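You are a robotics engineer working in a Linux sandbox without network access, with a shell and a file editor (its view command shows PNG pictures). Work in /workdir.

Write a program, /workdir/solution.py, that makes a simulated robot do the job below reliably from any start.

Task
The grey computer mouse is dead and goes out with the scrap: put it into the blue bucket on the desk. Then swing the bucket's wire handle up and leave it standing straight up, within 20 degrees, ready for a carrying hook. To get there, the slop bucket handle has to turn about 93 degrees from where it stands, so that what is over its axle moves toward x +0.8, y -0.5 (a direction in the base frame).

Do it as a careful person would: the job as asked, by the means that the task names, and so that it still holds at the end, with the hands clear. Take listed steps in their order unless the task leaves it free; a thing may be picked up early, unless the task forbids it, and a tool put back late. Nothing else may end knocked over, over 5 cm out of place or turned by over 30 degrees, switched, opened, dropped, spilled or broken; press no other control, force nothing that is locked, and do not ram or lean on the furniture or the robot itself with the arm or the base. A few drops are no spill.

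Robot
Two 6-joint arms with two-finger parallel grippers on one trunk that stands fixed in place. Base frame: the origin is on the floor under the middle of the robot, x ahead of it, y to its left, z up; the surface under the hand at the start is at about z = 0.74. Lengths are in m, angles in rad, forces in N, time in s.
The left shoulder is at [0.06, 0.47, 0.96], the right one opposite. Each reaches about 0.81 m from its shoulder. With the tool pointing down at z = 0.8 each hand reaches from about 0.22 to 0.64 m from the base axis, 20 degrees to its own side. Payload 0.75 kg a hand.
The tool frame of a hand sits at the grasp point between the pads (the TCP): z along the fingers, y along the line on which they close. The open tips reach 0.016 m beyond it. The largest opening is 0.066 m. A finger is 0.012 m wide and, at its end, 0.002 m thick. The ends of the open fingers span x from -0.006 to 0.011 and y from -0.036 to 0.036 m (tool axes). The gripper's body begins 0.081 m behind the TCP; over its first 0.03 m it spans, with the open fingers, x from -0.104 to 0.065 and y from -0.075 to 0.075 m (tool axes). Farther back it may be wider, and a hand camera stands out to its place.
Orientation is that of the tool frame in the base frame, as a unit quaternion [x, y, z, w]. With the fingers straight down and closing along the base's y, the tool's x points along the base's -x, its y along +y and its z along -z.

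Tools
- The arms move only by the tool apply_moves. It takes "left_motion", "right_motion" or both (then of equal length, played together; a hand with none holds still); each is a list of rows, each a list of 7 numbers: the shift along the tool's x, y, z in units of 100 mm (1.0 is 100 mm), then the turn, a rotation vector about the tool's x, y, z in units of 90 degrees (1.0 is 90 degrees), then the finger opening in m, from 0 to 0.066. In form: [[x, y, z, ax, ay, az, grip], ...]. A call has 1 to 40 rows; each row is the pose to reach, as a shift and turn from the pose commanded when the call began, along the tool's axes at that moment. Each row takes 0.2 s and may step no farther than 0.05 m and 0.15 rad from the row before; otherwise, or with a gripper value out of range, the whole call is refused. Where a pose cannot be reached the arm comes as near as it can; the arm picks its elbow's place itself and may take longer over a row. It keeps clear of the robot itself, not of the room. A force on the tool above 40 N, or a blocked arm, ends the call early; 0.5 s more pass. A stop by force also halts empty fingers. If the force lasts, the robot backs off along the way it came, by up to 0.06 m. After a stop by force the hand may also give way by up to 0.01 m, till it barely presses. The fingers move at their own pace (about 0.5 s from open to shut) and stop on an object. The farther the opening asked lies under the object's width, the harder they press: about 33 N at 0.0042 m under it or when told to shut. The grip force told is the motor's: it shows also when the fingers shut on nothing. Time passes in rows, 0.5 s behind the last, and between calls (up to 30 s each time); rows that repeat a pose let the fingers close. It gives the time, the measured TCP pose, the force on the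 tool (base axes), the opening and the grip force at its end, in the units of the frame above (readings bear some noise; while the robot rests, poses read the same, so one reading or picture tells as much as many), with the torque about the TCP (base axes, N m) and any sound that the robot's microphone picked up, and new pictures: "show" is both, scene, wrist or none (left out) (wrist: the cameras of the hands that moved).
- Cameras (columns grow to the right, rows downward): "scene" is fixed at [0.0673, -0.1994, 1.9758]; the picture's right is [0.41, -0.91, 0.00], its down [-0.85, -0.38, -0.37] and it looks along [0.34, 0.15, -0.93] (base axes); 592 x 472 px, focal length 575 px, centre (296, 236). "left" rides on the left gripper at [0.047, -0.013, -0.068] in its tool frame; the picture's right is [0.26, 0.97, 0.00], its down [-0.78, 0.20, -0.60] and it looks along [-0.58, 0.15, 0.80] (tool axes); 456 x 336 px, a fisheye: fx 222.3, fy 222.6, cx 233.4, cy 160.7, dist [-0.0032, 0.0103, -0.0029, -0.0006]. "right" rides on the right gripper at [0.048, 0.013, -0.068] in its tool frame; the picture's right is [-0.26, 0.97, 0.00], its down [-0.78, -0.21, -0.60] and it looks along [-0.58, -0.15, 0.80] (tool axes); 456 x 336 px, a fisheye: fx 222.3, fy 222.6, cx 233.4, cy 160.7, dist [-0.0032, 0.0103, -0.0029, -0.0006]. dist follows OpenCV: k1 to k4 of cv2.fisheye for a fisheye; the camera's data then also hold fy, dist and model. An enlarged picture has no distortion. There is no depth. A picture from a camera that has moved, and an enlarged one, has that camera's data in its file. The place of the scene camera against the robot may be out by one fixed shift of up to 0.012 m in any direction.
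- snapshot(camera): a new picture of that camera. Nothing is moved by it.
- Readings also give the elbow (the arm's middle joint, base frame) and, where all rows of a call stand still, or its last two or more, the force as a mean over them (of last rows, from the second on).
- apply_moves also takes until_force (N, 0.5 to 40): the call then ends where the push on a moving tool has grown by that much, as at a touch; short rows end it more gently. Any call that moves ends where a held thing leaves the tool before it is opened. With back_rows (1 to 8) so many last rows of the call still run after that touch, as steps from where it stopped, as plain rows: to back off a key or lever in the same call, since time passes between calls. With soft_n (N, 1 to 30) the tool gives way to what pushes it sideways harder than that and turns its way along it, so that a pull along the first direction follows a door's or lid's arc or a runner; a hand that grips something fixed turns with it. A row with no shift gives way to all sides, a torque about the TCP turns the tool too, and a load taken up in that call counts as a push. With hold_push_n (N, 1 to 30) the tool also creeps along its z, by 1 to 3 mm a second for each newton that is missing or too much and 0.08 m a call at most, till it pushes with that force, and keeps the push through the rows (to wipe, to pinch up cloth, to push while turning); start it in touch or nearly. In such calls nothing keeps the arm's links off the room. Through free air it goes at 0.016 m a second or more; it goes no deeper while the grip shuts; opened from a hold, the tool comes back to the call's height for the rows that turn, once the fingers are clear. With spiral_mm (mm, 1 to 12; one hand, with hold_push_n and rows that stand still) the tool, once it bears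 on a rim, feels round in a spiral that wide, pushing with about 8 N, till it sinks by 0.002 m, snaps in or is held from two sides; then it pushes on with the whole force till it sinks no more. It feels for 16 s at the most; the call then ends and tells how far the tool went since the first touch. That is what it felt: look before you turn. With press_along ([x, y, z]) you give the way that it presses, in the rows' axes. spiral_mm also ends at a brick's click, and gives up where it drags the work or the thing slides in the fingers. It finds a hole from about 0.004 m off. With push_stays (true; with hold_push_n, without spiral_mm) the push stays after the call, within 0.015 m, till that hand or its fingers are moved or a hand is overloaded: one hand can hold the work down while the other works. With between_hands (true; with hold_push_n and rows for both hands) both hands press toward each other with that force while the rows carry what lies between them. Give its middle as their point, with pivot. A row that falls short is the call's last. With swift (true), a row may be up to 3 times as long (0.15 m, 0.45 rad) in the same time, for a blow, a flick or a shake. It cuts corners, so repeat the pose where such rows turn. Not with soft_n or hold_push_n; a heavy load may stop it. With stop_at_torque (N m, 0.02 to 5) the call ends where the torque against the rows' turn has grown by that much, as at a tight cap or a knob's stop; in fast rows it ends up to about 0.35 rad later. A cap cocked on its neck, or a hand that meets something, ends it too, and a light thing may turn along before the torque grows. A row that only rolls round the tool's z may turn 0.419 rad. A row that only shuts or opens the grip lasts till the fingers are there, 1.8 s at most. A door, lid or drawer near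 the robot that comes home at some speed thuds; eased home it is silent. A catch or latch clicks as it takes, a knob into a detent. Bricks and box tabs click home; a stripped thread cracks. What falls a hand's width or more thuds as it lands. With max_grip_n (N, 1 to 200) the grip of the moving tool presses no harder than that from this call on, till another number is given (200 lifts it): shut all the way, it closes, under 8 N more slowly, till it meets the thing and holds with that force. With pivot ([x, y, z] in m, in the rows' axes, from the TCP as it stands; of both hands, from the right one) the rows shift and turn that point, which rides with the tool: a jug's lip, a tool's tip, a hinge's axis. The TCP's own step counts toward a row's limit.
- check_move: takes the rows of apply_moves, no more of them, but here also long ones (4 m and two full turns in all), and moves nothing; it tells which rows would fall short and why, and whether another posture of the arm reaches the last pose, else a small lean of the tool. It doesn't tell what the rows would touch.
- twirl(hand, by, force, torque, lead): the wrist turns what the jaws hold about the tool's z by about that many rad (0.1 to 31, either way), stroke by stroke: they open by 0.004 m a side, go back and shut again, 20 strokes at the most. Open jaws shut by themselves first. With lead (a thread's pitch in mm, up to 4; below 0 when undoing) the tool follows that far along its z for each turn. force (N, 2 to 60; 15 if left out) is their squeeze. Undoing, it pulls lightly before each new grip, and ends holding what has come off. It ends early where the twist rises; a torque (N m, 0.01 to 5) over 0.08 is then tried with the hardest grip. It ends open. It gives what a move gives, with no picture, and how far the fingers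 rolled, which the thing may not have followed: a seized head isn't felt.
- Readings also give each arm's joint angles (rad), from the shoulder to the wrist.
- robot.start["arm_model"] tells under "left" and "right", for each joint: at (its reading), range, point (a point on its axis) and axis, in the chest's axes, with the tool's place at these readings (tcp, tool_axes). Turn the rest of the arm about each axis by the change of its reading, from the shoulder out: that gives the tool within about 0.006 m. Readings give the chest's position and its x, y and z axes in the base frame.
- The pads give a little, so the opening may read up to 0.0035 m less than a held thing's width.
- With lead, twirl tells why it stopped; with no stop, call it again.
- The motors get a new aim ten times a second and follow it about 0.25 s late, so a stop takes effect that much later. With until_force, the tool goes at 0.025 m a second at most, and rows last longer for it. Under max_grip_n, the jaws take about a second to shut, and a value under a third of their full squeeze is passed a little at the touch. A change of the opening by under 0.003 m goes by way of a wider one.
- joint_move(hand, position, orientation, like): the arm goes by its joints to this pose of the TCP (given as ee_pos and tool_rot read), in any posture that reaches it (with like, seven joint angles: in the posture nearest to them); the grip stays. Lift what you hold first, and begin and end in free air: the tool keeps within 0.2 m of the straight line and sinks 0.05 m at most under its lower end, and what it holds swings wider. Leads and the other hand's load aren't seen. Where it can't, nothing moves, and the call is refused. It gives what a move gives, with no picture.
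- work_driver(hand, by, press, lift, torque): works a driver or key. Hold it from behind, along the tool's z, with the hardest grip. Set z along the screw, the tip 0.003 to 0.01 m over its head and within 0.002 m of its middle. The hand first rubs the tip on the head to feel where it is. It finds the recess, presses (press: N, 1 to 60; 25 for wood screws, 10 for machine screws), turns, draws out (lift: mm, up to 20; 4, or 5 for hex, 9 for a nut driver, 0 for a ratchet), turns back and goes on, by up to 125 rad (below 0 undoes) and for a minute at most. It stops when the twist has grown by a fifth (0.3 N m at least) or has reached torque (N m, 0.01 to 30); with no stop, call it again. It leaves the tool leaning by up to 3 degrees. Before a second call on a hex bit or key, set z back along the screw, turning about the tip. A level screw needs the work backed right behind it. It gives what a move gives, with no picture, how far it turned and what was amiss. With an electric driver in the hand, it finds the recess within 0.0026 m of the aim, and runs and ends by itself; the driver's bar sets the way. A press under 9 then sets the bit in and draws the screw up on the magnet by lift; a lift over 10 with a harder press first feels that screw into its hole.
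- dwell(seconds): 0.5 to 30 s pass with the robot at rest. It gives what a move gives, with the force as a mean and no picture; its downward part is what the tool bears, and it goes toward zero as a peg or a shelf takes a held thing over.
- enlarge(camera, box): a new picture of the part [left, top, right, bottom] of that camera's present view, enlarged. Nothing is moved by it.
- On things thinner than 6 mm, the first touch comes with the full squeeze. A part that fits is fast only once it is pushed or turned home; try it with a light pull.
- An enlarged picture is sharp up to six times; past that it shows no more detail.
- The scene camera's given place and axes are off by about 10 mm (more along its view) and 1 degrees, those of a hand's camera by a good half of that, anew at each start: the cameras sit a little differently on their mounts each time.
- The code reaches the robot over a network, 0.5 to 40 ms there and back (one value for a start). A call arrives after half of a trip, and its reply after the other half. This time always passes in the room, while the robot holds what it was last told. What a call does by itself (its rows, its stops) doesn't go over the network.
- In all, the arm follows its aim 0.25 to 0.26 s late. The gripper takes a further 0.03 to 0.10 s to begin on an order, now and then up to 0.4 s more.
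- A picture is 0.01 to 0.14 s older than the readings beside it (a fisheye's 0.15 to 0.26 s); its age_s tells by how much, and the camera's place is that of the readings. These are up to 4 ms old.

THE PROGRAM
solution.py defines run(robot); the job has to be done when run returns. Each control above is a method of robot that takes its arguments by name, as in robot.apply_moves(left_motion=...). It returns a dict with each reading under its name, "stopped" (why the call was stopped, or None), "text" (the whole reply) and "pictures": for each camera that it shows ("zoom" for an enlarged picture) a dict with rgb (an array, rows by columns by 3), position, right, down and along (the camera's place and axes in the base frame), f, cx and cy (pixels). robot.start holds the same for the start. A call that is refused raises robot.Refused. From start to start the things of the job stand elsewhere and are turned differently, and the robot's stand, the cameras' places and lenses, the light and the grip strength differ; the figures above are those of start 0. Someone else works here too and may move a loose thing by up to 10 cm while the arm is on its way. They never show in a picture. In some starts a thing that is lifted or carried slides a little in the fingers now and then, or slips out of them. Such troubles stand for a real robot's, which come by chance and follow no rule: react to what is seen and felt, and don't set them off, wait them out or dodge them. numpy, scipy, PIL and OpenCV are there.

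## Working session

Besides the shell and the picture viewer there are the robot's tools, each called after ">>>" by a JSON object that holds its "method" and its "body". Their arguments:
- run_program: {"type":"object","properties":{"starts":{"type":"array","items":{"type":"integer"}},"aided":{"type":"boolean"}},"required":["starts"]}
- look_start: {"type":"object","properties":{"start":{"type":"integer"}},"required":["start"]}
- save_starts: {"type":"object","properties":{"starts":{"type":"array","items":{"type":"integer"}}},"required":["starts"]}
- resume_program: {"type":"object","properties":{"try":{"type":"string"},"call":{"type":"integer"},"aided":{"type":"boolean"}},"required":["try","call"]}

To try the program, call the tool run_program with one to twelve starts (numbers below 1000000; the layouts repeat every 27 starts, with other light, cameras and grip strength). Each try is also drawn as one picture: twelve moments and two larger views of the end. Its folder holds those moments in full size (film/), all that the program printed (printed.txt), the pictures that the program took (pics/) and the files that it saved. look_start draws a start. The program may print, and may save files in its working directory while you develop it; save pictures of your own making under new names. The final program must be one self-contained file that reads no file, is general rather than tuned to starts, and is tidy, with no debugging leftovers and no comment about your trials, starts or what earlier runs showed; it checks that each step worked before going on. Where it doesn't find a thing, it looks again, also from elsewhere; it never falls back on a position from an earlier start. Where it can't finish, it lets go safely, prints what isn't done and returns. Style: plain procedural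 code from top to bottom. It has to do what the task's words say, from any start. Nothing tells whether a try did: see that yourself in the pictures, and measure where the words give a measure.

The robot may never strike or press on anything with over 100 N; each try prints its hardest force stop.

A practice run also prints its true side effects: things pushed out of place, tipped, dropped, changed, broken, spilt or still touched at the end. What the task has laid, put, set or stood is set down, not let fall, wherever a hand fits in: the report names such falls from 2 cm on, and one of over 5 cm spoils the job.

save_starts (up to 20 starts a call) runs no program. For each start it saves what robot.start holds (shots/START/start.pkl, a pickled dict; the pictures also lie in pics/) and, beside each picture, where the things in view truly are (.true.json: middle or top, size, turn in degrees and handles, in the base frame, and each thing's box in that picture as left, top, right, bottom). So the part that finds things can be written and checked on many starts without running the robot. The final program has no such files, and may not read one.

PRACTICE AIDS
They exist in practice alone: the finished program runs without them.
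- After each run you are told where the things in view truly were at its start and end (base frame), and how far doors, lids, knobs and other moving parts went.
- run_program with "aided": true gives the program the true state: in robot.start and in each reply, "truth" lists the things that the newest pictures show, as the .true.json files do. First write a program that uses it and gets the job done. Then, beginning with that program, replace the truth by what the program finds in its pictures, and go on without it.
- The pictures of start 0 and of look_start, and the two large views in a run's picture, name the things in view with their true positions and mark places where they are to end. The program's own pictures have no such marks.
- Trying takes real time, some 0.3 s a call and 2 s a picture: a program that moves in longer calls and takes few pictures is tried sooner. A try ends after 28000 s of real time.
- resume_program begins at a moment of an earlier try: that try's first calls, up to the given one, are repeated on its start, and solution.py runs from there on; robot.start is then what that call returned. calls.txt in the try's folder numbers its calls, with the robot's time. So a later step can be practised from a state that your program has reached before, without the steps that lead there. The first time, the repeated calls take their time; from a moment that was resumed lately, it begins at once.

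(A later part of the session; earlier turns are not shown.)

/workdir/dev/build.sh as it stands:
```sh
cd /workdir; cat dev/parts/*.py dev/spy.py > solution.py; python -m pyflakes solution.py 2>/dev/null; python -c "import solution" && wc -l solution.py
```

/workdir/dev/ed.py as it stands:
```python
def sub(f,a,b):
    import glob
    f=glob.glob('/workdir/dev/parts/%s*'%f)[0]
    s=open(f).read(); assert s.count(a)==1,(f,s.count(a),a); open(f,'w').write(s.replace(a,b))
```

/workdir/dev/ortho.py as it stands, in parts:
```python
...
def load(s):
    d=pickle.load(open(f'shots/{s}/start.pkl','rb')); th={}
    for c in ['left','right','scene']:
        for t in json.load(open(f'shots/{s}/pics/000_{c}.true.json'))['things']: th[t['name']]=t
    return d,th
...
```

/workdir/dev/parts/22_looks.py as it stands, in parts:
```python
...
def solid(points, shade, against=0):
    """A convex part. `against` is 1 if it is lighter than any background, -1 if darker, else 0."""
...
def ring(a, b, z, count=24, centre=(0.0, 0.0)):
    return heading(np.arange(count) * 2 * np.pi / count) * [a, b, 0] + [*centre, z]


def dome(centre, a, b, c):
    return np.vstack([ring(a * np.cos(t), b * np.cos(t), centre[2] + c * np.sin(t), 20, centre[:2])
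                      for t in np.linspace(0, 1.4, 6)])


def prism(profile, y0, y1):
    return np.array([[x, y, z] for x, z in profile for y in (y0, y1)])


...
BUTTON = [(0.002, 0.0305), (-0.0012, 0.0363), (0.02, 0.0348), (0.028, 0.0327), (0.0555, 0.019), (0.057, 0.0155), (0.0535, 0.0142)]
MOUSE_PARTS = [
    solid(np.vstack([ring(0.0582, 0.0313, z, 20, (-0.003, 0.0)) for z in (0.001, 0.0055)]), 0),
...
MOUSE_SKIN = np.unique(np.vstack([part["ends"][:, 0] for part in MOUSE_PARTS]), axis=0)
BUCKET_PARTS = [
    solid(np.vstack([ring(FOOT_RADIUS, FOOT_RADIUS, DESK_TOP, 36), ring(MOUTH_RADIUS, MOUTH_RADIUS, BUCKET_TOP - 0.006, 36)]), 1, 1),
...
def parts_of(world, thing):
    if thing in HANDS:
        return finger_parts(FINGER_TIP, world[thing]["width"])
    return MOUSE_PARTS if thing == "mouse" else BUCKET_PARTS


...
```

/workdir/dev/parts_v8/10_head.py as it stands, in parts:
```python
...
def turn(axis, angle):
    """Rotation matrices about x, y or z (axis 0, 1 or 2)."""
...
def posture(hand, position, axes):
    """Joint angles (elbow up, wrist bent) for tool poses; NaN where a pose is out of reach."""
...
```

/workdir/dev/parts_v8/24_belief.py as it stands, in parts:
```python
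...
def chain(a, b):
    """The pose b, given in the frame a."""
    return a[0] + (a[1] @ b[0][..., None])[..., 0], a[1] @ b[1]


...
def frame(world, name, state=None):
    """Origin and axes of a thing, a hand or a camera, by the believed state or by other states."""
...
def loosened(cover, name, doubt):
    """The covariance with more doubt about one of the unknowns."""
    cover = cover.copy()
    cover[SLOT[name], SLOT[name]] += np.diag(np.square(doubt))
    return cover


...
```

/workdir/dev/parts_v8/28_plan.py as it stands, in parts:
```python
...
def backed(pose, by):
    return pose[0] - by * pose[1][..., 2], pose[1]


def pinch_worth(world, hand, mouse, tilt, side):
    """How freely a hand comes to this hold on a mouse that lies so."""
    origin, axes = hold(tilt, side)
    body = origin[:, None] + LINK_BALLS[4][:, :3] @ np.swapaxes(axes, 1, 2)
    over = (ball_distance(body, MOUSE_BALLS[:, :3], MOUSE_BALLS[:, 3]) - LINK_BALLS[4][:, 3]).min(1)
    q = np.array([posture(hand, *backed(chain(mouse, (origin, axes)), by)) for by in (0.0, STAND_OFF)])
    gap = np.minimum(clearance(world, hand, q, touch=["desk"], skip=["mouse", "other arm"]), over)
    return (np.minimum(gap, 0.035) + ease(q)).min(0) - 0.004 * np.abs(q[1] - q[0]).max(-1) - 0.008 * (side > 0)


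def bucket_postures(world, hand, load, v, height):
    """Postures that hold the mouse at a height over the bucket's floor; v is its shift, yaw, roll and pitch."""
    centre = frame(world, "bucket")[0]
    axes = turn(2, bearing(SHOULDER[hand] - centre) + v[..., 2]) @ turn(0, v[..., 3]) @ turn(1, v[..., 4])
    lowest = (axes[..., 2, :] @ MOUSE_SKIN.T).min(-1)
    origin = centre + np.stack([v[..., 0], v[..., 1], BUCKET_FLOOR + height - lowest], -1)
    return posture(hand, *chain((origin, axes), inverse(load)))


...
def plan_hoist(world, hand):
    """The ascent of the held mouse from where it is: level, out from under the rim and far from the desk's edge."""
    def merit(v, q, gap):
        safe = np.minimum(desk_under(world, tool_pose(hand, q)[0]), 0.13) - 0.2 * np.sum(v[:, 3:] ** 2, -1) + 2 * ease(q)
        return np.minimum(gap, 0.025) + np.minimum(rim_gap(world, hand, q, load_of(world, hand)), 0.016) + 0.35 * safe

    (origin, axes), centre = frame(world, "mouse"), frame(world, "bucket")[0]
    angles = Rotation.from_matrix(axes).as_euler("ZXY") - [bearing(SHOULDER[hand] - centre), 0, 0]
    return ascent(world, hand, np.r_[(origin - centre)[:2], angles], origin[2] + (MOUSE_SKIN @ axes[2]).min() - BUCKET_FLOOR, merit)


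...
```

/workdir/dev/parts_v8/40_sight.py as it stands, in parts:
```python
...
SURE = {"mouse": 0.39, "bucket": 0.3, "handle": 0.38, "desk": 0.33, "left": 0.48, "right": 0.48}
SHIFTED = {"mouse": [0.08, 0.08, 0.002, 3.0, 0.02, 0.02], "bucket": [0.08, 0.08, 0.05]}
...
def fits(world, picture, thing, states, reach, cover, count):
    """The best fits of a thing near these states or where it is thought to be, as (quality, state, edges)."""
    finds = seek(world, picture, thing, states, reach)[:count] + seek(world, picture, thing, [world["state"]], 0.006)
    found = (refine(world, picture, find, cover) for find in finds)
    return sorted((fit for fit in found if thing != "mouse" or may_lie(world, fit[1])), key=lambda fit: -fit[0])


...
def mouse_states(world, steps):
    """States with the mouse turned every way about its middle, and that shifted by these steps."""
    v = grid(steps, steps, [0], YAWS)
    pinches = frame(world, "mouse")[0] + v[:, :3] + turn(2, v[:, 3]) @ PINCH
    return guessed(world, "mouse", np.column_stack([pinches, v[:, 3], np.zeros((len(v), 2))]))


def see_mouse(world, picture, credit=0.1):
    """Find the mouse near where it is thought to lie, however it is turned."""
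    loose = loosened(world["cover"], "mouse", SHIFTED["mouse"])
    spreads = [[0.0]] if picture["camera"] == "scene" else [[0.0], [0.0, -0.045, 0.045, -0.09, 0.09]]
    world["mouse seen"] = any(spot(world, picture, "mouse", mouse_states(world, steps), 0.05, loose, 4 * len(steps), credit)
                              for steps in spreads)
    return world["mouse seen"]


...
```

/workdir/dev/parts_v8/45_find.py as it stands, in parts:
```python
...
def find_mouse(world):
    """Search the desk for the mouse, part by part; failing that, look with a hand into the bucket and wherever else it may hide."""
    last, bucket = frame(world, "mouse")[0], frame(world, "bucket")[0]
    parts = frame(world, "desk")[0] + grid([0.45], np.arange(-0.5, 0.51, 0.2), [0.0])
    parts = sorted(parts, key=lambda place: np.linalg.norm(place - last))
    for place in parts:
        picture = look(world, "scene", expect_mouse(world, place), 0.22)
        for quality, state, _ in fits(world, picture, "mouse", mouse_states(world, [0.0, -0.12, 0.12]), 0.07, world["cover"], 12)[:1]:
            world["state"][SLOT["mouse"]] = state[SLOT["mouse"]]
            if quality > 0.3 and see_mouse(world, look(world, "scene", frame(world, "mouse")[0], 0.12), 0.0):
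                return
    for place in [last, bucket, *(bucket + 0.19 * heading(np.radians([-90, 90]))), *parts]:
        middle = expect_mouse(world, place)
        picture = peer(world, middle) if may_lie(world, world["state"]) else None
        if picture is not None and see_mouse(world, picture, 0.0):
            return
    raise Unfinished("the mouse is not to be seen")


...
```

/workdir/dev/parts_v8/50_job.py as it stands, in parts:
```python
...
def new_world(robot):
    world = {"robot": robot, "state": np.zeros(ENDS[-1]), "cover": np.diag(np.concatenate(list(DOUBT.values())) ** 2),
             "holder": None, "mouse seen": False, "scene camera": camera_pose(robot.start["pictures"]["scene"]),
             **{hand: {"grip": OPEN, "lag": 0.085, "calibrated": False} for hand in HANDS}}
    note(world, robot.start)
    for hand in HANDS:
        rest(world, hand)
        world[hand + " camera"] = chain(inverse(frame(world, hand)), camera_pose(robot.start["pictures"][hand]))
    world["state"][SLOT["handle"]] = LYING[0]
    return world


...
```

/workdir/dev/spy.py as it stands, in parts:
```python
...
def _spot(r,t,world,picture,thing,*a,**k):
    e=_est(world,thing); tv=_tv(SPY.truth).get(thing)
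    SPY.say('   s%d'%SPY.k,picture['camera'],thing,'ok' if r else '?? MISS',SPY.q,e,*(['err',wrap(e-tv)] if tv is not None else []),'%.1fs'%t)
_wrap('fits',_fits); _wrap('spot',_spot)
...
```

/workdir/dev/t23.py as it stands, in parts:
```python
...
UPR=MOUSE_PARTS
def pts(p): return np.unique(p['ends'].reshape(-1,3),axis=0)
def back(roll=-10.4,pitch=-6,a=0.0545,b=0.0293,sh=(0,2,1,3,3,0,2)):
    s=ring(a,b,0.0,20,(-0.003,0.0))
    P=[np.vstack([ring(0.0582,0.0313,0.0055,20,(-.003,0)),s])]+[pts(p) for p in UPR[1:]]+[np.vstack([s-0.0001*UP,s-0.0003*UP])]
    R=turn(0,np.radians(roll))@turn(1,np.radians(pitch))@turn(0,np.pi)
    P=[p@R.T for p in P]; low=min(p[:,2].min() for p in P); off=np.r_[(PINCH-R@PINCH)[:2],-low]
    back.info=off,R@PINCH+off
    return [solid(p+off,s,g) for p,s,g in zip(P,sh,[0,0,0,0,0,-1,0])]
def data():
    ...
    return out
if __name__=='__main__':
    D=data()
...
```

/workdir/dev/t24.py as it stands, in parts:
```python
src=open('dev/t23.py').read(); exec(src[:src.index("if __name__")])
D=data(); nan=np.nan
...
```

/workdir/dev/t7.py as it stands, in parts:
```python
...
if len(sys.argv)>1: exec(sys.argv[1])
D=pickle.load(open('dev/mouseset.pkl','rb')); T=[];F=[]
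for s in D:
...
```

```bash
cd /workdir && cat > dev/t25.py <<'E'
src=open('dev/t23.py').read(); exec(src[:src.index("if __name__")])
nan=np.nan; R=turn(1,-0.21)@turn(0,np.pi)
V={'up':UPR,'same':[solid(pts(p)@R.T+[-0.0037,0,0.0387],p['shade'],p['against']) for p in UPR],'nosole':back(0,-12,.0545,.0293)[:-1],'nan':back(0,-12,.0545,.0293,(nan,2,1,3,3,0,nan))}
part=int(sys.argv[1])
items=[(r,k,w,p,t) for r,k,w,p,t in data()] if part==0 else []
D=pickle.load(open('dev/mouseset.pkl','rb'))
items+=[(s['run'],s['k'],s['world'],s['pic'],s['truth']) for s in D if not s['world']['holder'] and s['truth']['tilt']<90][part::4]
del D
out=[]
for run,k,w,pic,t in items:
    row={}
    for name,parts in V.items():
        MOUSE_PARTS=parts
        f=fits(w,pic,'mouse',mouse_states(w,[0.0]),0.05,loosened(w['cover'],'mouse',SHIFTED['mouse']),4)
        row[name]=max([0]+[x[0] for x in f])
    out.append((run,k,pic['camera'],t['tilt'],np.linalg.norm(frame(w,'mouse')[0][:2]-t['centre'][:2]),row))
pickle.dump(out,open('dev/side%d.pkl'%part,'wb'))
E
free -g | head -2; ls -la dev/mouseset.pkl; export OMP_NUM_THREADS=1 OPENBLAS_NUM_THREADS=1; time (python dev/t25.py 0 & python dev/t25.py 1; wait)
cat > dev/t26.py <<'E'
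import pickle,glob,numpy as np
O=sum((pickle.load(open(f,'rb')) for f in glob.glob('dev/side*.pkl')),[])
print(len(O))
for v in [k for k in O[0][5] if k!='up']:
    print(v,'true',' '.join('%.2f/%.2f'%(o[5][v],o[5]['up']) for o in O if o[3]>90))
    F=sorted([o for o in O if o[3]<90 and o[5][v]>o[5]['up']],key=lambda o:-o[5][v])
    print('   false',len(F),' | '.join('%s s%d %s d%.2f %.2f/%.2f'%(o[0],o[1],o[2][0],o[4],o[5][v],o[5]['up']) for o in F[:10]))
E
python dev/t26.py
```

```text
               total        used        free      shared  buff/cache   available
Mem:               3           0           1           0           1           3
-rw-r--r-- 1 agent agent 1013169193 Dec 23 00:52 dev/mouseset.pkl
577
same true 0.70/0.40 0.71/0.40 0.48/0.32 0.60/0.40 0.41/0.29 0.66/0.36 0.69/0.38 0.59/0.25 0.59/0.31 0.58/0.25 0.62/0.31 0.57/0.23 0.46/0.29
   false 11 22.23 s11 r d0.00 0.43/0.39 | 21.13 s34 s d0.66 0.42/0.23 | 21.13 s127 l d0.44 0.28/0.16 | 21.13 s98 l d0.44 0.25/0.16 | 22.16 s31 s d0.68 0.25/0.00 | 21.13 s103 l d0.07 0.24/0.23 | 21.13 s145 s d0.39 0.24/0.22 | 21.13 s48 l d0.07 0.24/0.21 | 22.9 s25 l d0.67 0.23/0.21 | 21.16 s61 l d0.54 0.15/0.14
nosole true 0.67/0.40 0.70/0.40 0.49/0.32 0.63/0.40 0.42/0.29 0.63/0.36 0.62/0.38 0.56/0.25 0.61/0.31 0.58/0.25 0.61/0.31 0.60/0.23 0.45/0.29
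   false 9 21.13 s34 s d0.66 0.37/0.23 | 21.13 s45 l d0.44 0.28/0.20 | 22.9 s25 l d0.67 0.27/0.21 | 21.13 s127 l d0.44 0.25/0.16 | 21.13 s98 l d0.44 0.25/0.16 | 21.16 s66 l d0.20 0.25/0.23 | 21.13 s145 s d0.39 0.23/0.22 | 21.16 s61 l d0.54 0.16/0.14 | 22.9 s12 s d0.26 0.10/0.00
nan true 0.69/0.40 0.70/0.40 0.55/0.32 0.65/0.40 0.61/0.29 0.66/0.36 0.64/0.38 0.59/0.25 0.59/0.31 0.55/0.25 0.60/0.31 0.59/0.23 0.49/0.29
   false 16 22.9 s43 l d0.01 0.49/0.44 | 22.17 s61 l d0.01 0.47/0.46 | 36.65 s46 s d0.01 0.36/0.34 | 21.13 s34 s d0.66 0.33/0.23 | 21.13 s45 l d0.44 0.28/0.20 | 21.13 s98 l d0.44 0.28/0.16 | 21.16 s66 l d0.20 0.27/0.23 | 26.81 s12 r d0.03 0.27/0.26 | 21.13 s127 l d0.44 0.26/0.16 | 21.13 s103 l d0.07 0.25/0.23
real	8m0.128s
user	15m23.017s
sys	0m5.031s
```

```bash
cd /workdir && cp dev/parts_v8/22_looks.py dev/parts/ && python - <<'E'
exec(open('dev/ed.py').read())
s=open('dev/parts/22_looks.py').read()
old=s[s.index('MOUSE_PARTS = ['):s.index('BUCKET_PARTS = [')]
sub('22',old,'''MOUSE_PIECES = [
    (np.vstack([ring(0.0582, 0.0313, z, 20, (-0.003, 0.0)) for z in (0.001, 0.0055)]), 0),
    (dome((-0.003, 0.0, 0.0057), 0.057, 0.03, 0.031), 2),
    (dome((-0.0117, -0.0153, 0.0025), 0.037, 0.024, 0.0215), 1),
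    (prism(BUTTON, 0.0036, 0.0205), 3),
    (prism(BUTTON, -0.0036, -0.0205), 3),
    (prism(ring(0.006, 0.006, 0, 10, (0.0265, 0.0298))[:, :2], -0.0032, 0.0032), 0, -1),
]
# How the pieces lie in the mouse's level frame when it rests on its sole, and when it is overturned.
MOUSE_RESTS = [(np.zeros(3), np.eye(3)), (np.array([-0.008, 0.0, 0.0387]), turn(1, -0.21) @ turn(0, np.pi))]
MOUSE_PARTS = [[solid(origin + points @ axes.T, *looks) for points, *looks in MOUSE_PIECES] for origin, axes in MOUSE_RESTS]
MOUSE_SKIN = [np.unique(np.vstack([part["ends"][:, 0] for part in parts]), axis=0) for parts in MOUSE_PARTS]
''')
sub('22','return MOUSE_PARTS if thing','return MOUSE_PARTS[world["overturned"]] if thing')
sub('28','''def bucket_postures(''','''def lowest(world, axes):
    """How high over its origin the lowest point of a mouse with these axes is."""
    return (axes[..., 2, :] @ MOUSE_SKIN[world["overturned"]].T).min(-1)


def bucket_postures(''')
sub('28','''    lowest = (axes[..., 2, :] @ MOUSE_SKIN.T).min(-1)
''','')
sub('28','BUCKET_FLOOR + height - lowest]','BUCKET_FLOOR + height - lowest(world, axes)]')
sub('28','origin[2] + (MOUSE_SKIN @ axes[2]).min() -','origin[2] + lowest(world, axes) -')
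sub('28','''    q = np.array([posture(hand, *backed(chain(mouse, (origin, axes)), by))''','''    if world["overturned"]:
        over = np.minimum(over, 0.01 + 0.04 * tilt)    # the sole, wider than the buttons, is in the fingers' way
    q = np.array([posture(hand, *backed(chain(mouse, (origin, axes)), by))''')
sub('40','''def see_mouse(world, picture, credit=0.1):
    """Find the mouse near where it is thought to lie, however it is turned."""
    loose = loosened(world["cover"], "mouse", SHIFTED["mouse"])
''','''def either_way_up(world, picture, steps, reach, cover, count):
    """Quality and state of the mouse's best fit as lying on its sole, and as overturned."""
    ways = (fits(dict(world, overturned=way), picture, "mouse", mouse_states(world, steps), reach, cover, count) for way in (False, True))
    return [found[0][:2] if found else (0.0, world["state"]) for found in ways]


def see_mouse(world, picture, credit=0.1):
    """Find the mouse near where it is thought to lie, however it is turned. That it has fallen on its back has to be plain."""
    loose = loosened(world["cover"], "mouse", SHIFTED["mouse"])
    (on_sole, _), (on_back, _) = either_way_up(world, picture, [0.0], 0.05, loose, 4)
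    world["overturned"] = bool(on_back > (on_sole if world["overturned"] else max(on_sole, SURE["mouse"]) + 0.1))
''')
sub('45','''for quality, state, _ in fits(world, picture, "mouse", mouse_states(world, [0.0, -0.12, 0.12]), 0.07, world["cover"], 12)[:1]:''','''for quality, state in either_way_up(world, picture, [0.0, -0.12, 0.12], 0.07, world["cover"], 12):''')
sub('50','''"holder": None, "mouse seen": False, "scene camera"''','''"holder": None, "mouse seen": False, "overturned": False, "scene camera"''')
s=open('dev/spy.py').read()
s=s.replace("""picture['camera'],thing,'ok' if r""","""picture['camera'],thing+('(BACK)' if thing=='mouse' and world['overturned'] else ''),'ok' if r""")
open('dev/spy.py','w').write(s)
E
bash dev/build.sh; cut -c1-40 runs/038_start252/calls.txt | sed -n 96,125p | tr '\n' ';'
```

```text
1779 solution.py
96 132.6 s enlarge;97 139.0 s apply_moves;98 140.0 s dwell;99 140.1 s snapshot;100 141.3 s dwell;101 141.3 s enlarge;102 142.4 s dwell;103 142.5 s snapshot;104 143.5 s dwell;105 143.5 s snapshot;106 146.3 s apply_moves;107 147.3 s dwell;108 147.3 s snapshot;109 149.7 s apply_moves;110 151.0 s apply_moves;111 152.3 s apply_moves;112 153.3 s dwell;113 153.3 s snapshot;114 160.2 s apply_moves;115 161.2 s dwell;116 161.2 s snapshot;117 165.3 s apply_moves;118 166.3 s dwell;119 166.4 s enlarge;120 168.0 s dwell;121 168.0 s enlarge;122 171.2 s dwell;123 171.2 s enlarge;124 172.7 s dwell;125 172.7 s enlarge;
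```

>>> {"method": "resume_program", "body": {"try": "038_start252", "call": 91, "aided": true}}

```text
start 252: the program ran to its end; ended at 369 s after 161 calls; force stops 0; side effects: none; picture: runs/042_start252/film.png
truly, at the start (base frame, m): grey mouse middle [0.51, -0.33, 0.762], turned -118.0 degrees; slop bucket middle [0.433, 0.125, 0.872], turned -18.0 degrees; slop bucket handle middle [0.392, -0.001, 0.978], turned to 93.0 degrees (shut 93.0, open -93.0); grey headphones middle [0.52, -0.585, 1.121], turned -90.0 degrees; computer music button middle [0.376, 0.569, 0.788], slid to -0.0 (shut 0.0, open 0.003); blue memory card middle [0.21, 0.51, 0.759], turned -90.0 degrees; memory card rack middle [0.25, 0.51, 0.747], turned -90.0 degrees; computer middle [0.45, 0.61, 0.785], turned -90.0 degrees
truly, at the end (base frame, m): grey mouse middle [0.458, 0.133, 0.763], turned -59.0 degrees; slop bucket middle [0.433, 0.125, 0.872], turned -18.0 degrees; slop bucket handle middle [0.432, 0.121, 1.118], turned to 1.9 degrees (shut 93.0, open -93.0); grey headphones middle [0.52, -0.585, 1.121], turned -90.0 degrees; blue memory card middle [0.21, 0.51, 0.759], turned -90.0 degrees; memory card rack middle [0.25, 0.51, 0.747], turned -90.0 degrees; mouse mat middle [0.443, -0.228, 0.741], turned -180.0 degrees; computer middle [0.45, 0.61, 0.785], turned -90.0 degrees
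truly, parts that move: slop bucket handle turns from 93 (shut) to -93 (open) degrees: 93 at the start, 1.9 to 93 on the way, 1.9 at the end; computer music button slides from 0 (shut) to 3 (open) mm: -0 at the start, -0 to -0 on the way, -0 at the end; computer backup button slides from 0 (shut) to 3 (open) mm: -0 at the start, -0 to -0 on the way, -0 at the end; curved monitor power switch turns from 0 (shut) to 24 (open) degrees: 24 at the start, 24 to 24 on the way, 24 at the end
The mouse has slipped from the fingers.
The mouse lies in the bucket and the handle stands upright.
```

```bash
cd /workdir && grep -E 'mouse|plan_|fingers|\?\?|!!|hoist' runs/042_start252/trace.txt | sed -E 's/ +/ /g' | cut -c1-190
```

```text
 s9 scene mouse(BACK) ok [0.69, 0.6, 0.41, 0.39, 'n135/135'] [ 0.335 -0.181 0.761 -0.353 0.006] err [-0.007 -0.016 -0.001 3.138 -2.927] 0.4s
 plan_pick right tilt 30 side -0.7 room 0.030 [ 0.387 -0.125] from [ 0.335 -0.181 -0.353]
#11 146.7 move_mouse>pick>approach>travel>follow r 31 [ 0.414 -0.207 0.835] F [-17 -9 2] w 0.0662 
 s11 scene mouse(BACK) ok [0.7, 0.7, 'n135/135'] [ 0.337 -0.181 0.761 -0.354 0.008] err [-0.005 -0.016 -0.001 3.137 -2.925] 0.1s
 s16 right mouse(BACK) ok [0.41, 0.28, 0.26, 0.13, 'n205/205'] [ 0.344 -0.173 0.761 -0.353 0.004] err [ 0.002 -0.008 -0.001 3.138 -2.928] 0.4s
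#20 155.6 move_mouse>pick>glide r 8 [ 0.404 -0.191 0.794] F [5 3 5] w 0.0662 
 s19 right mouse(BACK) ok [0.46, 0.2, 0.19, 0.19, 'n219/219'] [ 0.344 -0.173 0.762 -0.353 0.003] err [ 0.002 -0.008 -0. 3.138 -2.929] 0.4s
#23 159.4 move_mouse>pick>glide r 6 [ 0.386 -0.186 0.763] F [6 3 4] w 0.0662 
 s22 right mouse(BACK) ok [0.4, 0.31, 0.29, 0.29, 'n156/156'] [ 0.345 -0.173 0.762 -0.353 0.004] err [ 0.003 -0.008 -0. 3.138 -2.928] 0.3s
#26 163.0 move_mouse>pick>fingers r 4 [ 0.385 -0.186 0.761] F [4 0 4] w 0.0401 
#27 164.7 move_mouse>pick>glide r 6 [ 0.392 -0.189 0.792] F [ 0 0 -9] w 0.0401 
#28 167.3 move_mouse>set_down>travel>follow r 40 [ 0.399 -0.213 0.84 ] F [-14 -7 1] w 0.0 !! stopped in row 10 (right hand): the held thing left the tool; the commanded pose is now the measu
 ?? travel failed right [ 1.12 0.64 1.626 -0.649 1.002 1.996]
#29 169.0 move_mouse>put_back>holding>release>fingers r 4 [ 0.4 -0.213 0.84 ] F [-6 -4 2] w 0.0659 
 s30 scene mouse(BACK) ok [0.59, 0.38, 0.37, 0.28, 'n122/122'] [ 0.347 -0.184 0.761 -1.073 0.003] err [-0.005 -0.008 -0.001 -3.132 -2.929] 0.3s
 plan_pick right tilt 35 side -0.7 room 0.034 [ 0.401 -0.11 ] from [ 0.347 -0.184 -1.073]
#39 191.4 move_mouse>pick>approach>travel>follow r 25 [ 0.392 -0.261 0.827] F [-13 -5 4] w 0.0659 
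 s32 scene mouse(BACK) ok [0.61, 0.61, 'n121/121'] [ 0.347 -0.184 0.761 -1.075 0.004] err [-0.005 -0.008 -0.001 -3.134 -2.928] 0.1s
 s36 right mouse(BACK) ok [0.47, 0.25, 0.18, 0.15, 'n225/225'] [ 0.349 -0.185 0.761 -1.076 0.011] err [-0.003 -0.009 -0.001 -3.135 -2.921] 0.3s
#48 198.9 move_mouse>pick>glide r 7 [ 0.379 -0.238 0.79 ] F [5 1 4] w 0.0659 
 s39 right mouse(BACK) ok [0.44, 0.36, 0.27, 0.21, 'n192/192'] [ 0.349 -0.184 0.76 -1.075 0.017] err [-0.003 -0.008 -0.002 -3.134 -2.915] 0.4s
#51 202.7 move_mouse>pick>glide r 6 [ 0.368 -0.221 0.762] F [6 2 4] w 0.0659 
 s42 right mouse(BACK) ok [0.46, 0.36, 0.16, 0.15, 'n157/157'] [ 0.348 -0.184 0.76 -1.075 0.017] err [-0.004 -0.008 -0.002 -3.135 -2.915] 0.3s
#54 206.2 move_mouse>pick>fingers r 4 [ 0.367 -0.221 0.761] F [-5 -1 6] w 0.0406 
#55 207.9 move_mouse>pick>glide r 6 [ 0.369 -0.228 0.79 ] F [ 12 6 -10] w 0.0405 
#56 216.7 move_mouse>set_down>travel>follow r 40 [ 0.36 -0.096 0.796] F [ -6 -15 4] w 0.0405 
#57 217.6 move_mouse>set_down>travel>follow r 2 [ 0.361 -0.092 0.797] F [ -5 -14 3] w 0.0405 
#58 219.5 move_mouse>set_down>glide r 7 [ 0.359 -0.09 0.763] F [-10 -14 8] w 0.0406 
#59 221.0 move_mouse>set_down>release>fingers r 4 [ 0.359 -0.088 0.763] F [ -5 -10 7] w 0.0658 
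#60 223.4 move_mouse>set_down>back_off><genexpr>>glide r 9 [ 0.318 -0.073 0.828] F [ 0 -4 -8] w 0.0655 
 s45 right mouse(BACK) ok [0.6, 0.6, 0.54, 0.29, 'n222/222'] [ 0.401 -0.107 0.761 2.767 0.008] err [-0.003 0.014 -0.001 -3.132 -2.924] 0.4s
 plan_pick left tilt 37 side -0.7 room 0.028 None from [ 0.401 -0.107 2.767]
#63 228.3 move_mouse>pick>approach>park>travel>follow r 9 [ 0.347 -0.176 0.923] F [ 7 10 -4] w 0.0655 
#66 233.5 move_mouse>pick>approach>park>travel>follow r 17 [ 0.237 -0.476 1.043] F [10 1 6] w 0.0655 
#67 237.3 move_mouse>pick>approach>travel>follow l 15 [0.448 0.339 1.123] F [-11 7 -7] w 0.066 
#70 240.6 move_mouse>pick>approach>travel>follow l 8 [0.449 0.192 1.104] F [-8 11 -5] w 0.066 
#73 244.0 move_mouse>pick>approach>travel>follow l 8 [0.396 0.054 1.078] F [-7 16 -5] w 0.066 
#76 247.3 move_mouse>pick>approach>travel>follow l 8 [ 0.304 -0.054 1.054] F [-4 19 -4] w 0.066 
#79 250.9 move_mouse>pick>approach>travel>follow l 9 [ 0.282 -0.096 0.934] F [-1 -2 5] w 0.066 
#82 254.0 move_mouse>pick>approach>travel>follow l 7 [ 0.315 -0.08 0.829] F [-1 -3 5] w 0.066 
 s53 scene mouse(BACK) ok [0.63, 0.63, 'n124/165'] [ 0.4 -0.109 0.762 2.768 0.01 ] err [-0.004 0.012 -0. -3.132 -2.922] 0.1s
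 s58 left mouse(BACK) ok [0.6, 0.6, 0.29, 0.25, 'n198/198'] [ 0.403 -0.111 0.761 2.763 0.007] err [-0.001 0.01 -0.001 -3.136 -2.926] 0.4s
#91 263.1 move_mouse>pick>glide l 8 [ 0.349 -0.081 0.785] F [-8 21 6] w 0.066 
 s61 left mouse(BACK) ok [0.45, 0.26, 0.26, 0.23, 'n195/195'] [ 0.403 -0.111 0.761 2.764 0.008] err [-0.001 0.01 -0.001 -3.135 -2.925] 0.3s
#94 266.9 move_mouse>pick>glide l 6 [ 0.37 -0.09 0.76] F [-6 13 6] w 0.066 
 s64 left mouse(BACK) ok [0.49, 0.26, 0.26, 0.22, 'n160/160'] [ 0.403 -0.111 0.761 2.765 0.007] err [-0.001 0.01 -0.001 -3.134 -2.925] 0.3s
#97 270.4 move_mouse>pick>fingers l 4 [ 0.371 -0.09 0.76 ] F [-5 13 5] w 0.0411 
#98 272.1 move_mouse>pick>glide l 6 [ 0.365 -0.087 0.788] F [ 10 -25 -11] w 0.0411 
 s65 left mouse(BACK) ok [0.53, 0.51, 0.39, 0.34, 'n100/161'] [ 0.399 -0.107 0.788 2.763 0.047] err [-0. 0.011 -0.003 3.13 -2.902] 0.3s
 plan_entry 0.020 pitch 30 0.4s
#101 276.8 move_mouse>lay_in_bucket>over_bucket>hoist>follow l 11 [ 0.377 -0.141 0.924] F [ 2 -6 -9] w 0.0411 
#104 280.8 move_mouse>lay_in_bucket>over_bucket>hoist>follow l 11 [ 0.432 -0.073 1.045] F [ 1 -2 -9] w 0.0411 
#107 285.6 move_mouse>lay_in_bucket>over_bucket>travel>follow l 15 [0.396 0.087 1.094] F [ 12 -14 3] w 0.0411 
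 s68 left mouse(BACK) ok [0.48, 0.48, 0.47, 0.46, 'n90/162'] [ 0.431 0.09 1.076 -3.065 0.582] err [-0.008 0.006 -0.002 2.973 -1.879] 0.2s
 plan_entry 0.020 pitch 30 0.4s
#110 289.1 move_mouse>lay_in_bucket>over_bucket>travel>follow l 6 [0.386 0.063 1.111] F [-11 15 -10] w 0.0411 
#111 292.4 move_mouse>lay_in_bucket l 14 [0.42 0.118 0.856] F [-12 12 1] w 0.0411 
#112 294.8 move_mouse>lay_in_bucket l 9 [0.426 0.123 0.801] F [-3 4 4] w 0.0411 
#113 297.1 move_mouse>lay_in_bucket>release>fingers l 4 [0.426 0.123 0.801] F [ 3 -3 0] w 0.0662 
#114 299.8 move_mouse>lay_in_bucket>climb l 11 [0.418 0.115 0.915] F [ 1 -2 -8] w 0.0662 
 s72 left mouse(BACK) ok [0.61, 0.61, 0.61, 0.32, 'n160/160'] [ 0.45 0.134 0.765 -2.604 0.018] err [-0.008 0.002 0.002 3.138 -2.914] 0.3s
#117 304.7 move_mouse>lay_in_bucket>climb l 11 [0.384 0.062 1.107] F [ 7 -7 -1] w 0.0662 
 plan_lift 0.025 left [-10 33 -38 181] 2.5s
```

View /workdir/runs/042_start252/film.png

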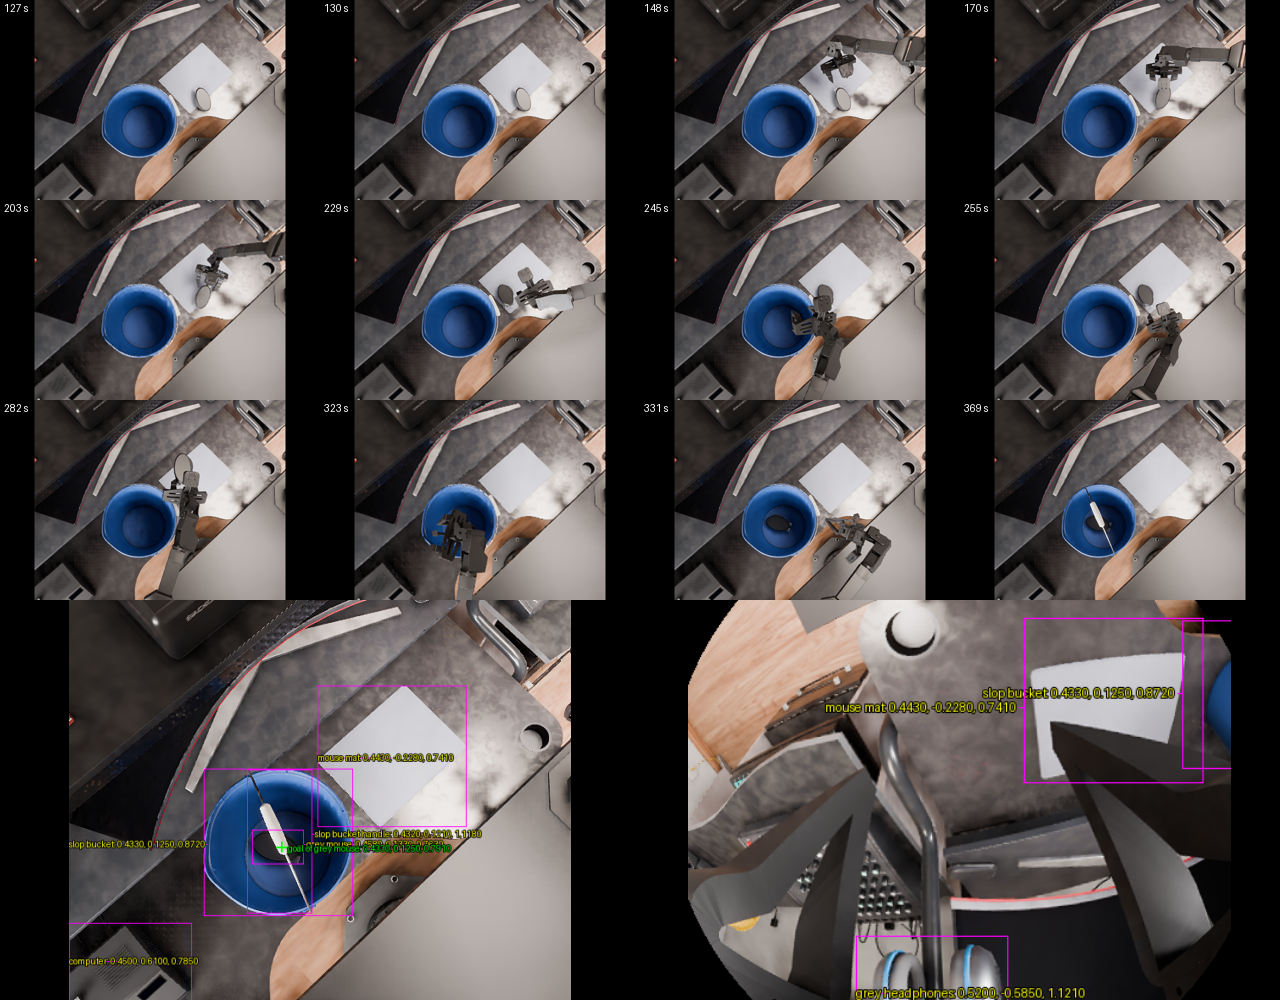

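>>> {"method": "resume_program", "body": {"try": "038_start252", "call": 118, "aided": true}}

```text
start 252: the program ran to its end; ended at 358 s after 83 calls; force stops 0; side effects: none; picture: runs/043_start252/film.png
truly, at the start (base frame, m): grey mouse middle [0.51, -0.33, 0.762], turned -118.0 degrees; slop bucket middle [0.433, 0.125, 0.872], turned -18.0 degrees; slop bucket handle middle [0.392, -0.001, 0.978], turned to 93.0 degrees (shut 93.0, open -93.0); grey headphones middle [0.52, -0.585, 1.121], turned -90.0 degrees; computer music button middle [0.376, 0.569, 0.788], slid to -0.0 (shut 0.0, open 0.003); blue memory card middle [0.21, 0.51, 0.759], turned -90.0 degrees; memory card rack middle [0.25, 0.51, 0.747], turned -90.0 degrees; computer middle [0.45, 0.61, 0.785], turned -90.0 degrees
truly, at the end (base frame, m): grey mouse middle [0.349, -0.167, 0.766], turned 83.0 degrees; slop bucket middle [0.433, 0.125, 0.872], turned -18.0 degrees; slop bucket handle middle [0.392, -0.001, 0.978], turned to 93.0 degrees (shut 93.0, open -93.0); grey headphones middle [0.52, -0.585, 1.121], turned -90.0 degrees; blue memory card middle [0.21, 0.51, 0.759], turned -90.0 degrees; red memory card middle [0.23, 0.51, 0.759], turned -90.0 degrees; black memory card middle [0.25, 0.51, 0.759], turned -90.0 degrees; computer music button middle [0.376, 0.569, 0.788], slid to -0.0 (shut 0.0, open 0.003); green memory card middle [0.27, 0.51, 0.759], turned -90.0 degrees; computer backup button middle [0.376, 0.611, 0.788], slid to -0.0 (shut 0.0, open 0.003); white memory card middle [0.29, 0.51, 0.759], turned -90.0 degrees; memory card rack middle [0.25, 0.51, 0.747], turned -90.0 degrees; computer write button middle [0.376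, 0.653, 0.788], slid to -0.0 (shut 0.0, open 0.003); computer power button middle [0.376, 0.695, 0.788], slid to -0.0 (shut 0.0, open 0.003); mouse mat middle [0.443, -0.228, 0.741], turned 180.0 degrees; computer middle [0.45, 0.61, 0.785], turned -90.0 degrees
truly, parts that move: slop bucket handle turns from 93 (shut) to -93 (open) degrees: 93 at the start, 93 to 93 on the way, 93 at the end; computer music button slides from 0 (shut) to 3 (open) mm: -0 at the start, -0 to -0 on the way, -0 at the end; computer backup button slides from 0 (shut) to 3 (open) mm: -0 at the start, -0 to -0 on the way, -0 at the end; curved monitor power switch turns from 0 (shut) to 24 (open) degrees: 24 at the start, 24 to 24 on the way, 24 at the end; computer write button slides from 0 (shut) to 3 (open) mm: -0 at the start, -0 to -0 on the way, -0 at the end; computer power button slides from 0 (shut) to 3 (open) mm: -0 at the start, -0 to -0 on the way, -0 at the end; channel one fader slides from 0 (shut) to 55 (open) mm: -0 at the start, -0 to -0 on the way, -0 at the end; channel two fader slides from 0 (shut) to 55 (open) mm: -0 at the start, -0 to -0 on the way, -0 at the end
Not done: put the mouse into the bucket and stand the handle up (the mouse is not to be seen).
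```

>>> {"method": "resume_program", "body": {"try": "041_start14", "call": 37, "aided": true}}

```text
start 14: the program ran to its end; ended at 865 s after 465 calls; force stops 0; side effects: none; picture: runs/044_start14/film.png
truly, at the start (base frame, m): grey mouse middle [0.486, -0.202, 0.762], turned -118.0 degrees; slop bucket middle [0.441, 0.266, 0.872], turned 39.0 degrees; slop bucket handle middle [0.524, 0.163, 0.978], turned to 93.0 degrees (shut 93.0, open -93.0); grey headphones middle [0.52, -0.485, 1.121], turned -90.0 degrees; computer music button middle [0.376, 0.669, 0.788], slid to -0.0 (shut 0.0, open 0.003); red memory card middle [0.23, 0.61, 0.759], turned -90.0 degrees; blue memory card middle [0.21, 0.61, 0.759], turned -90.0 degrees; memory card rack middle [0.25, 0.61, 0.747], turned -90.0 degrees; microphone boom middle [0.534, -0.7, 1.456], turned to 0.0 degrees (shut 0.0, open 70.0); computer backup button middle [0.376, 0.711, 0.788], slid to -0.0 (shut 0.0, open 0.003)
truly, at the end (base frame, m): grey mouse middle [0.47, -0.206, 0.762], turned -16.0 degrees; slop bucket middle [0.441, 0.266, 0.872], turned 39.0 degrees; slop bucket handle middle [0.524, 0.163, 0.978], turned to 93.0 degrees (shut 93.0, open -93.0); grey headphones middle [0.52, -0.485, 1.121], turned -90.0 degrees; blue memory card middle [0.21, 0.61, 0.759], turned -90.0 degrees; red memory card middle [0.23, 0.61, 0.759], turned -90.0 degrees; black memory card middle [0.25, 0.61, 0.759], turned -90.0 degrees; green memory card middle [0.27, 0.61, 0.759], turned -90.0 degrees; white memory card middle [0.29, 0.61, 0.759], turned -90.0 degrees; memory card rack middle [0.25, 0.61, 0.747], turned -90.0 degrees; computer music button middle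 [0.376, 0.669, 0.788], slid to -0.0 (shut 0.0, open 0.003); computer backup button middle [0.376, 0.711, 0.788], slid to -0.0 (shut 0.0, open 0.003); remote control pod middle [0.641, -0.425, 0.848], turned -110.0 degrees
truly, parts that move: slop bucket handle turns from 93 (shut) to -93 (open) degrees: 93 at the start, 93 to 93 on the way, 93 at the end; computer music button slides from 0 (shut) to 3 (open) mm: -0 at the start, -0 to -0 on the way, -0 at the end; microphone boom turns from 0 (shut) to 70 (open) degrees: 0 at the start, 0 to 0 on the way, 0 at the end; computer backup button slides from 0 (shut) to 3 (open) mm: -0 at the start, -0 to -0 on the way, -0 at the end; curved monitor power switch turns from 0 (shut) to 24 (open) degrees: 24 at the start, 24 to 24 on the way, 24 at the end; channel one pan knob turns from 0 (shut) to 240 (open) degrees: 120 at the start, 120 to 120 on the way, 120 at the end; channel one send knob turns from 0 (shut) to 240 (open) degrees: -0 at the start, -0 to -0 on the way, -0 at the end
Not done: put the mouse into the bucket and stand the handle up (the mouse would not go into the bucket).
```

>>> {"method": "resume_program", "body": {"try": "041_start20", "call": 38, "aided": true}}

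```text
start 20: the program ran to its end; ended at 768 s after 447 calls; force stops 0; side effects: none; picture: runs/045_start20/film.png
truly, at the start (base frame, m): grey mouse middle [0.48, -0.302, 0.762], turned -118.0 degrees; slop bucket middle [0.465, 0.134, 0.872], turned -18.0 degrees; slop bucket handle middle [0.424, 0.008, 0.978], turned to 93.0 degrees (shut 93.0, open -93.0); grey headphones middle [0.52, -0.585, 1.121], turned -90.0 degrees; computer music button middle [0.376, 0.569, 0.788], slid to -0.0 (shut 0.0, open 0.003); computer backup button middle [0.376, 0.611, 0.788], slid to -0.0 (shut 0.0, open 0.003); blue memory card middle [0.21, 0.51, 0.759], turned -90.0 degrees; memory card rack middle [0.25, 0.51, 0.747], turned -90.0 degrees; computer write button middle [0.376, 0.653, 0.788], slid to -0.0 (shut 0.0, open 0.003); computer middle [0.45, 0.61, 0.785], turned -90.0 degrees; computer power button middle [0.376, 0.695, 0.788], slid to -0.0 (shut 0.0, open 0.003)
truly, at the end (base frame, m): grey mouse middle [0.441, -0.207, 0.762], turned -127.0 degrees; slop bucket middle [0.465, 0.134, 0.872], turned -18.0 degrees; slop bucket handle middle [0.424, 0.008, 0.978], turned to 93.0 degrees (shut 93.0, open -93.0); grey headphones middle [0.52, -0.585, 1.121], turned -90.0 degrees; microphone middle [0.396, -0.62, 1.338], turned to 0.0 degrees (shut 0.0, open 80.0)
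truly, parts that move: slop bucket handle turns from 93 (shut) to -93 (open) degrees: 93 at the start, 93 to 93 on the way, 93 at the end; computer music button slides from 0 (shut) to 3 (open) mm: -0 at the start, -0 to -0 on the way, -0 at the end; computer backup button slides from 0 (shut) to 3 (open) mm: -0 at the start, -0 to -0 on the way, -0 at the end; computer write button slides from 0 (shut) to 3 (open) mm: -0 at the start, -0 to -0 on the way, -0 at the end; computer power button slides from 0 (shut) to 3 (open) mm: -0 at the start, -0 to -0 on the way, -0 at the end; channel one fader slides from 0 (shut) to 55 (open) mm: -0 at the start, -0 to -0 on the way, -0 at the end; curved monitor power switch turns from 0 (shut) to 24 (open) degrees: 24 at the start, 24 to 24 on the way, 24 at the end; microphone turns from 0 (shut) to 80 (open) degrees: 0 at the start, 0 to 0 on the way, 0 at the end
Not done: put the mouse into the bucket and stand the handle up (the mouse would not go into the bucket).
```

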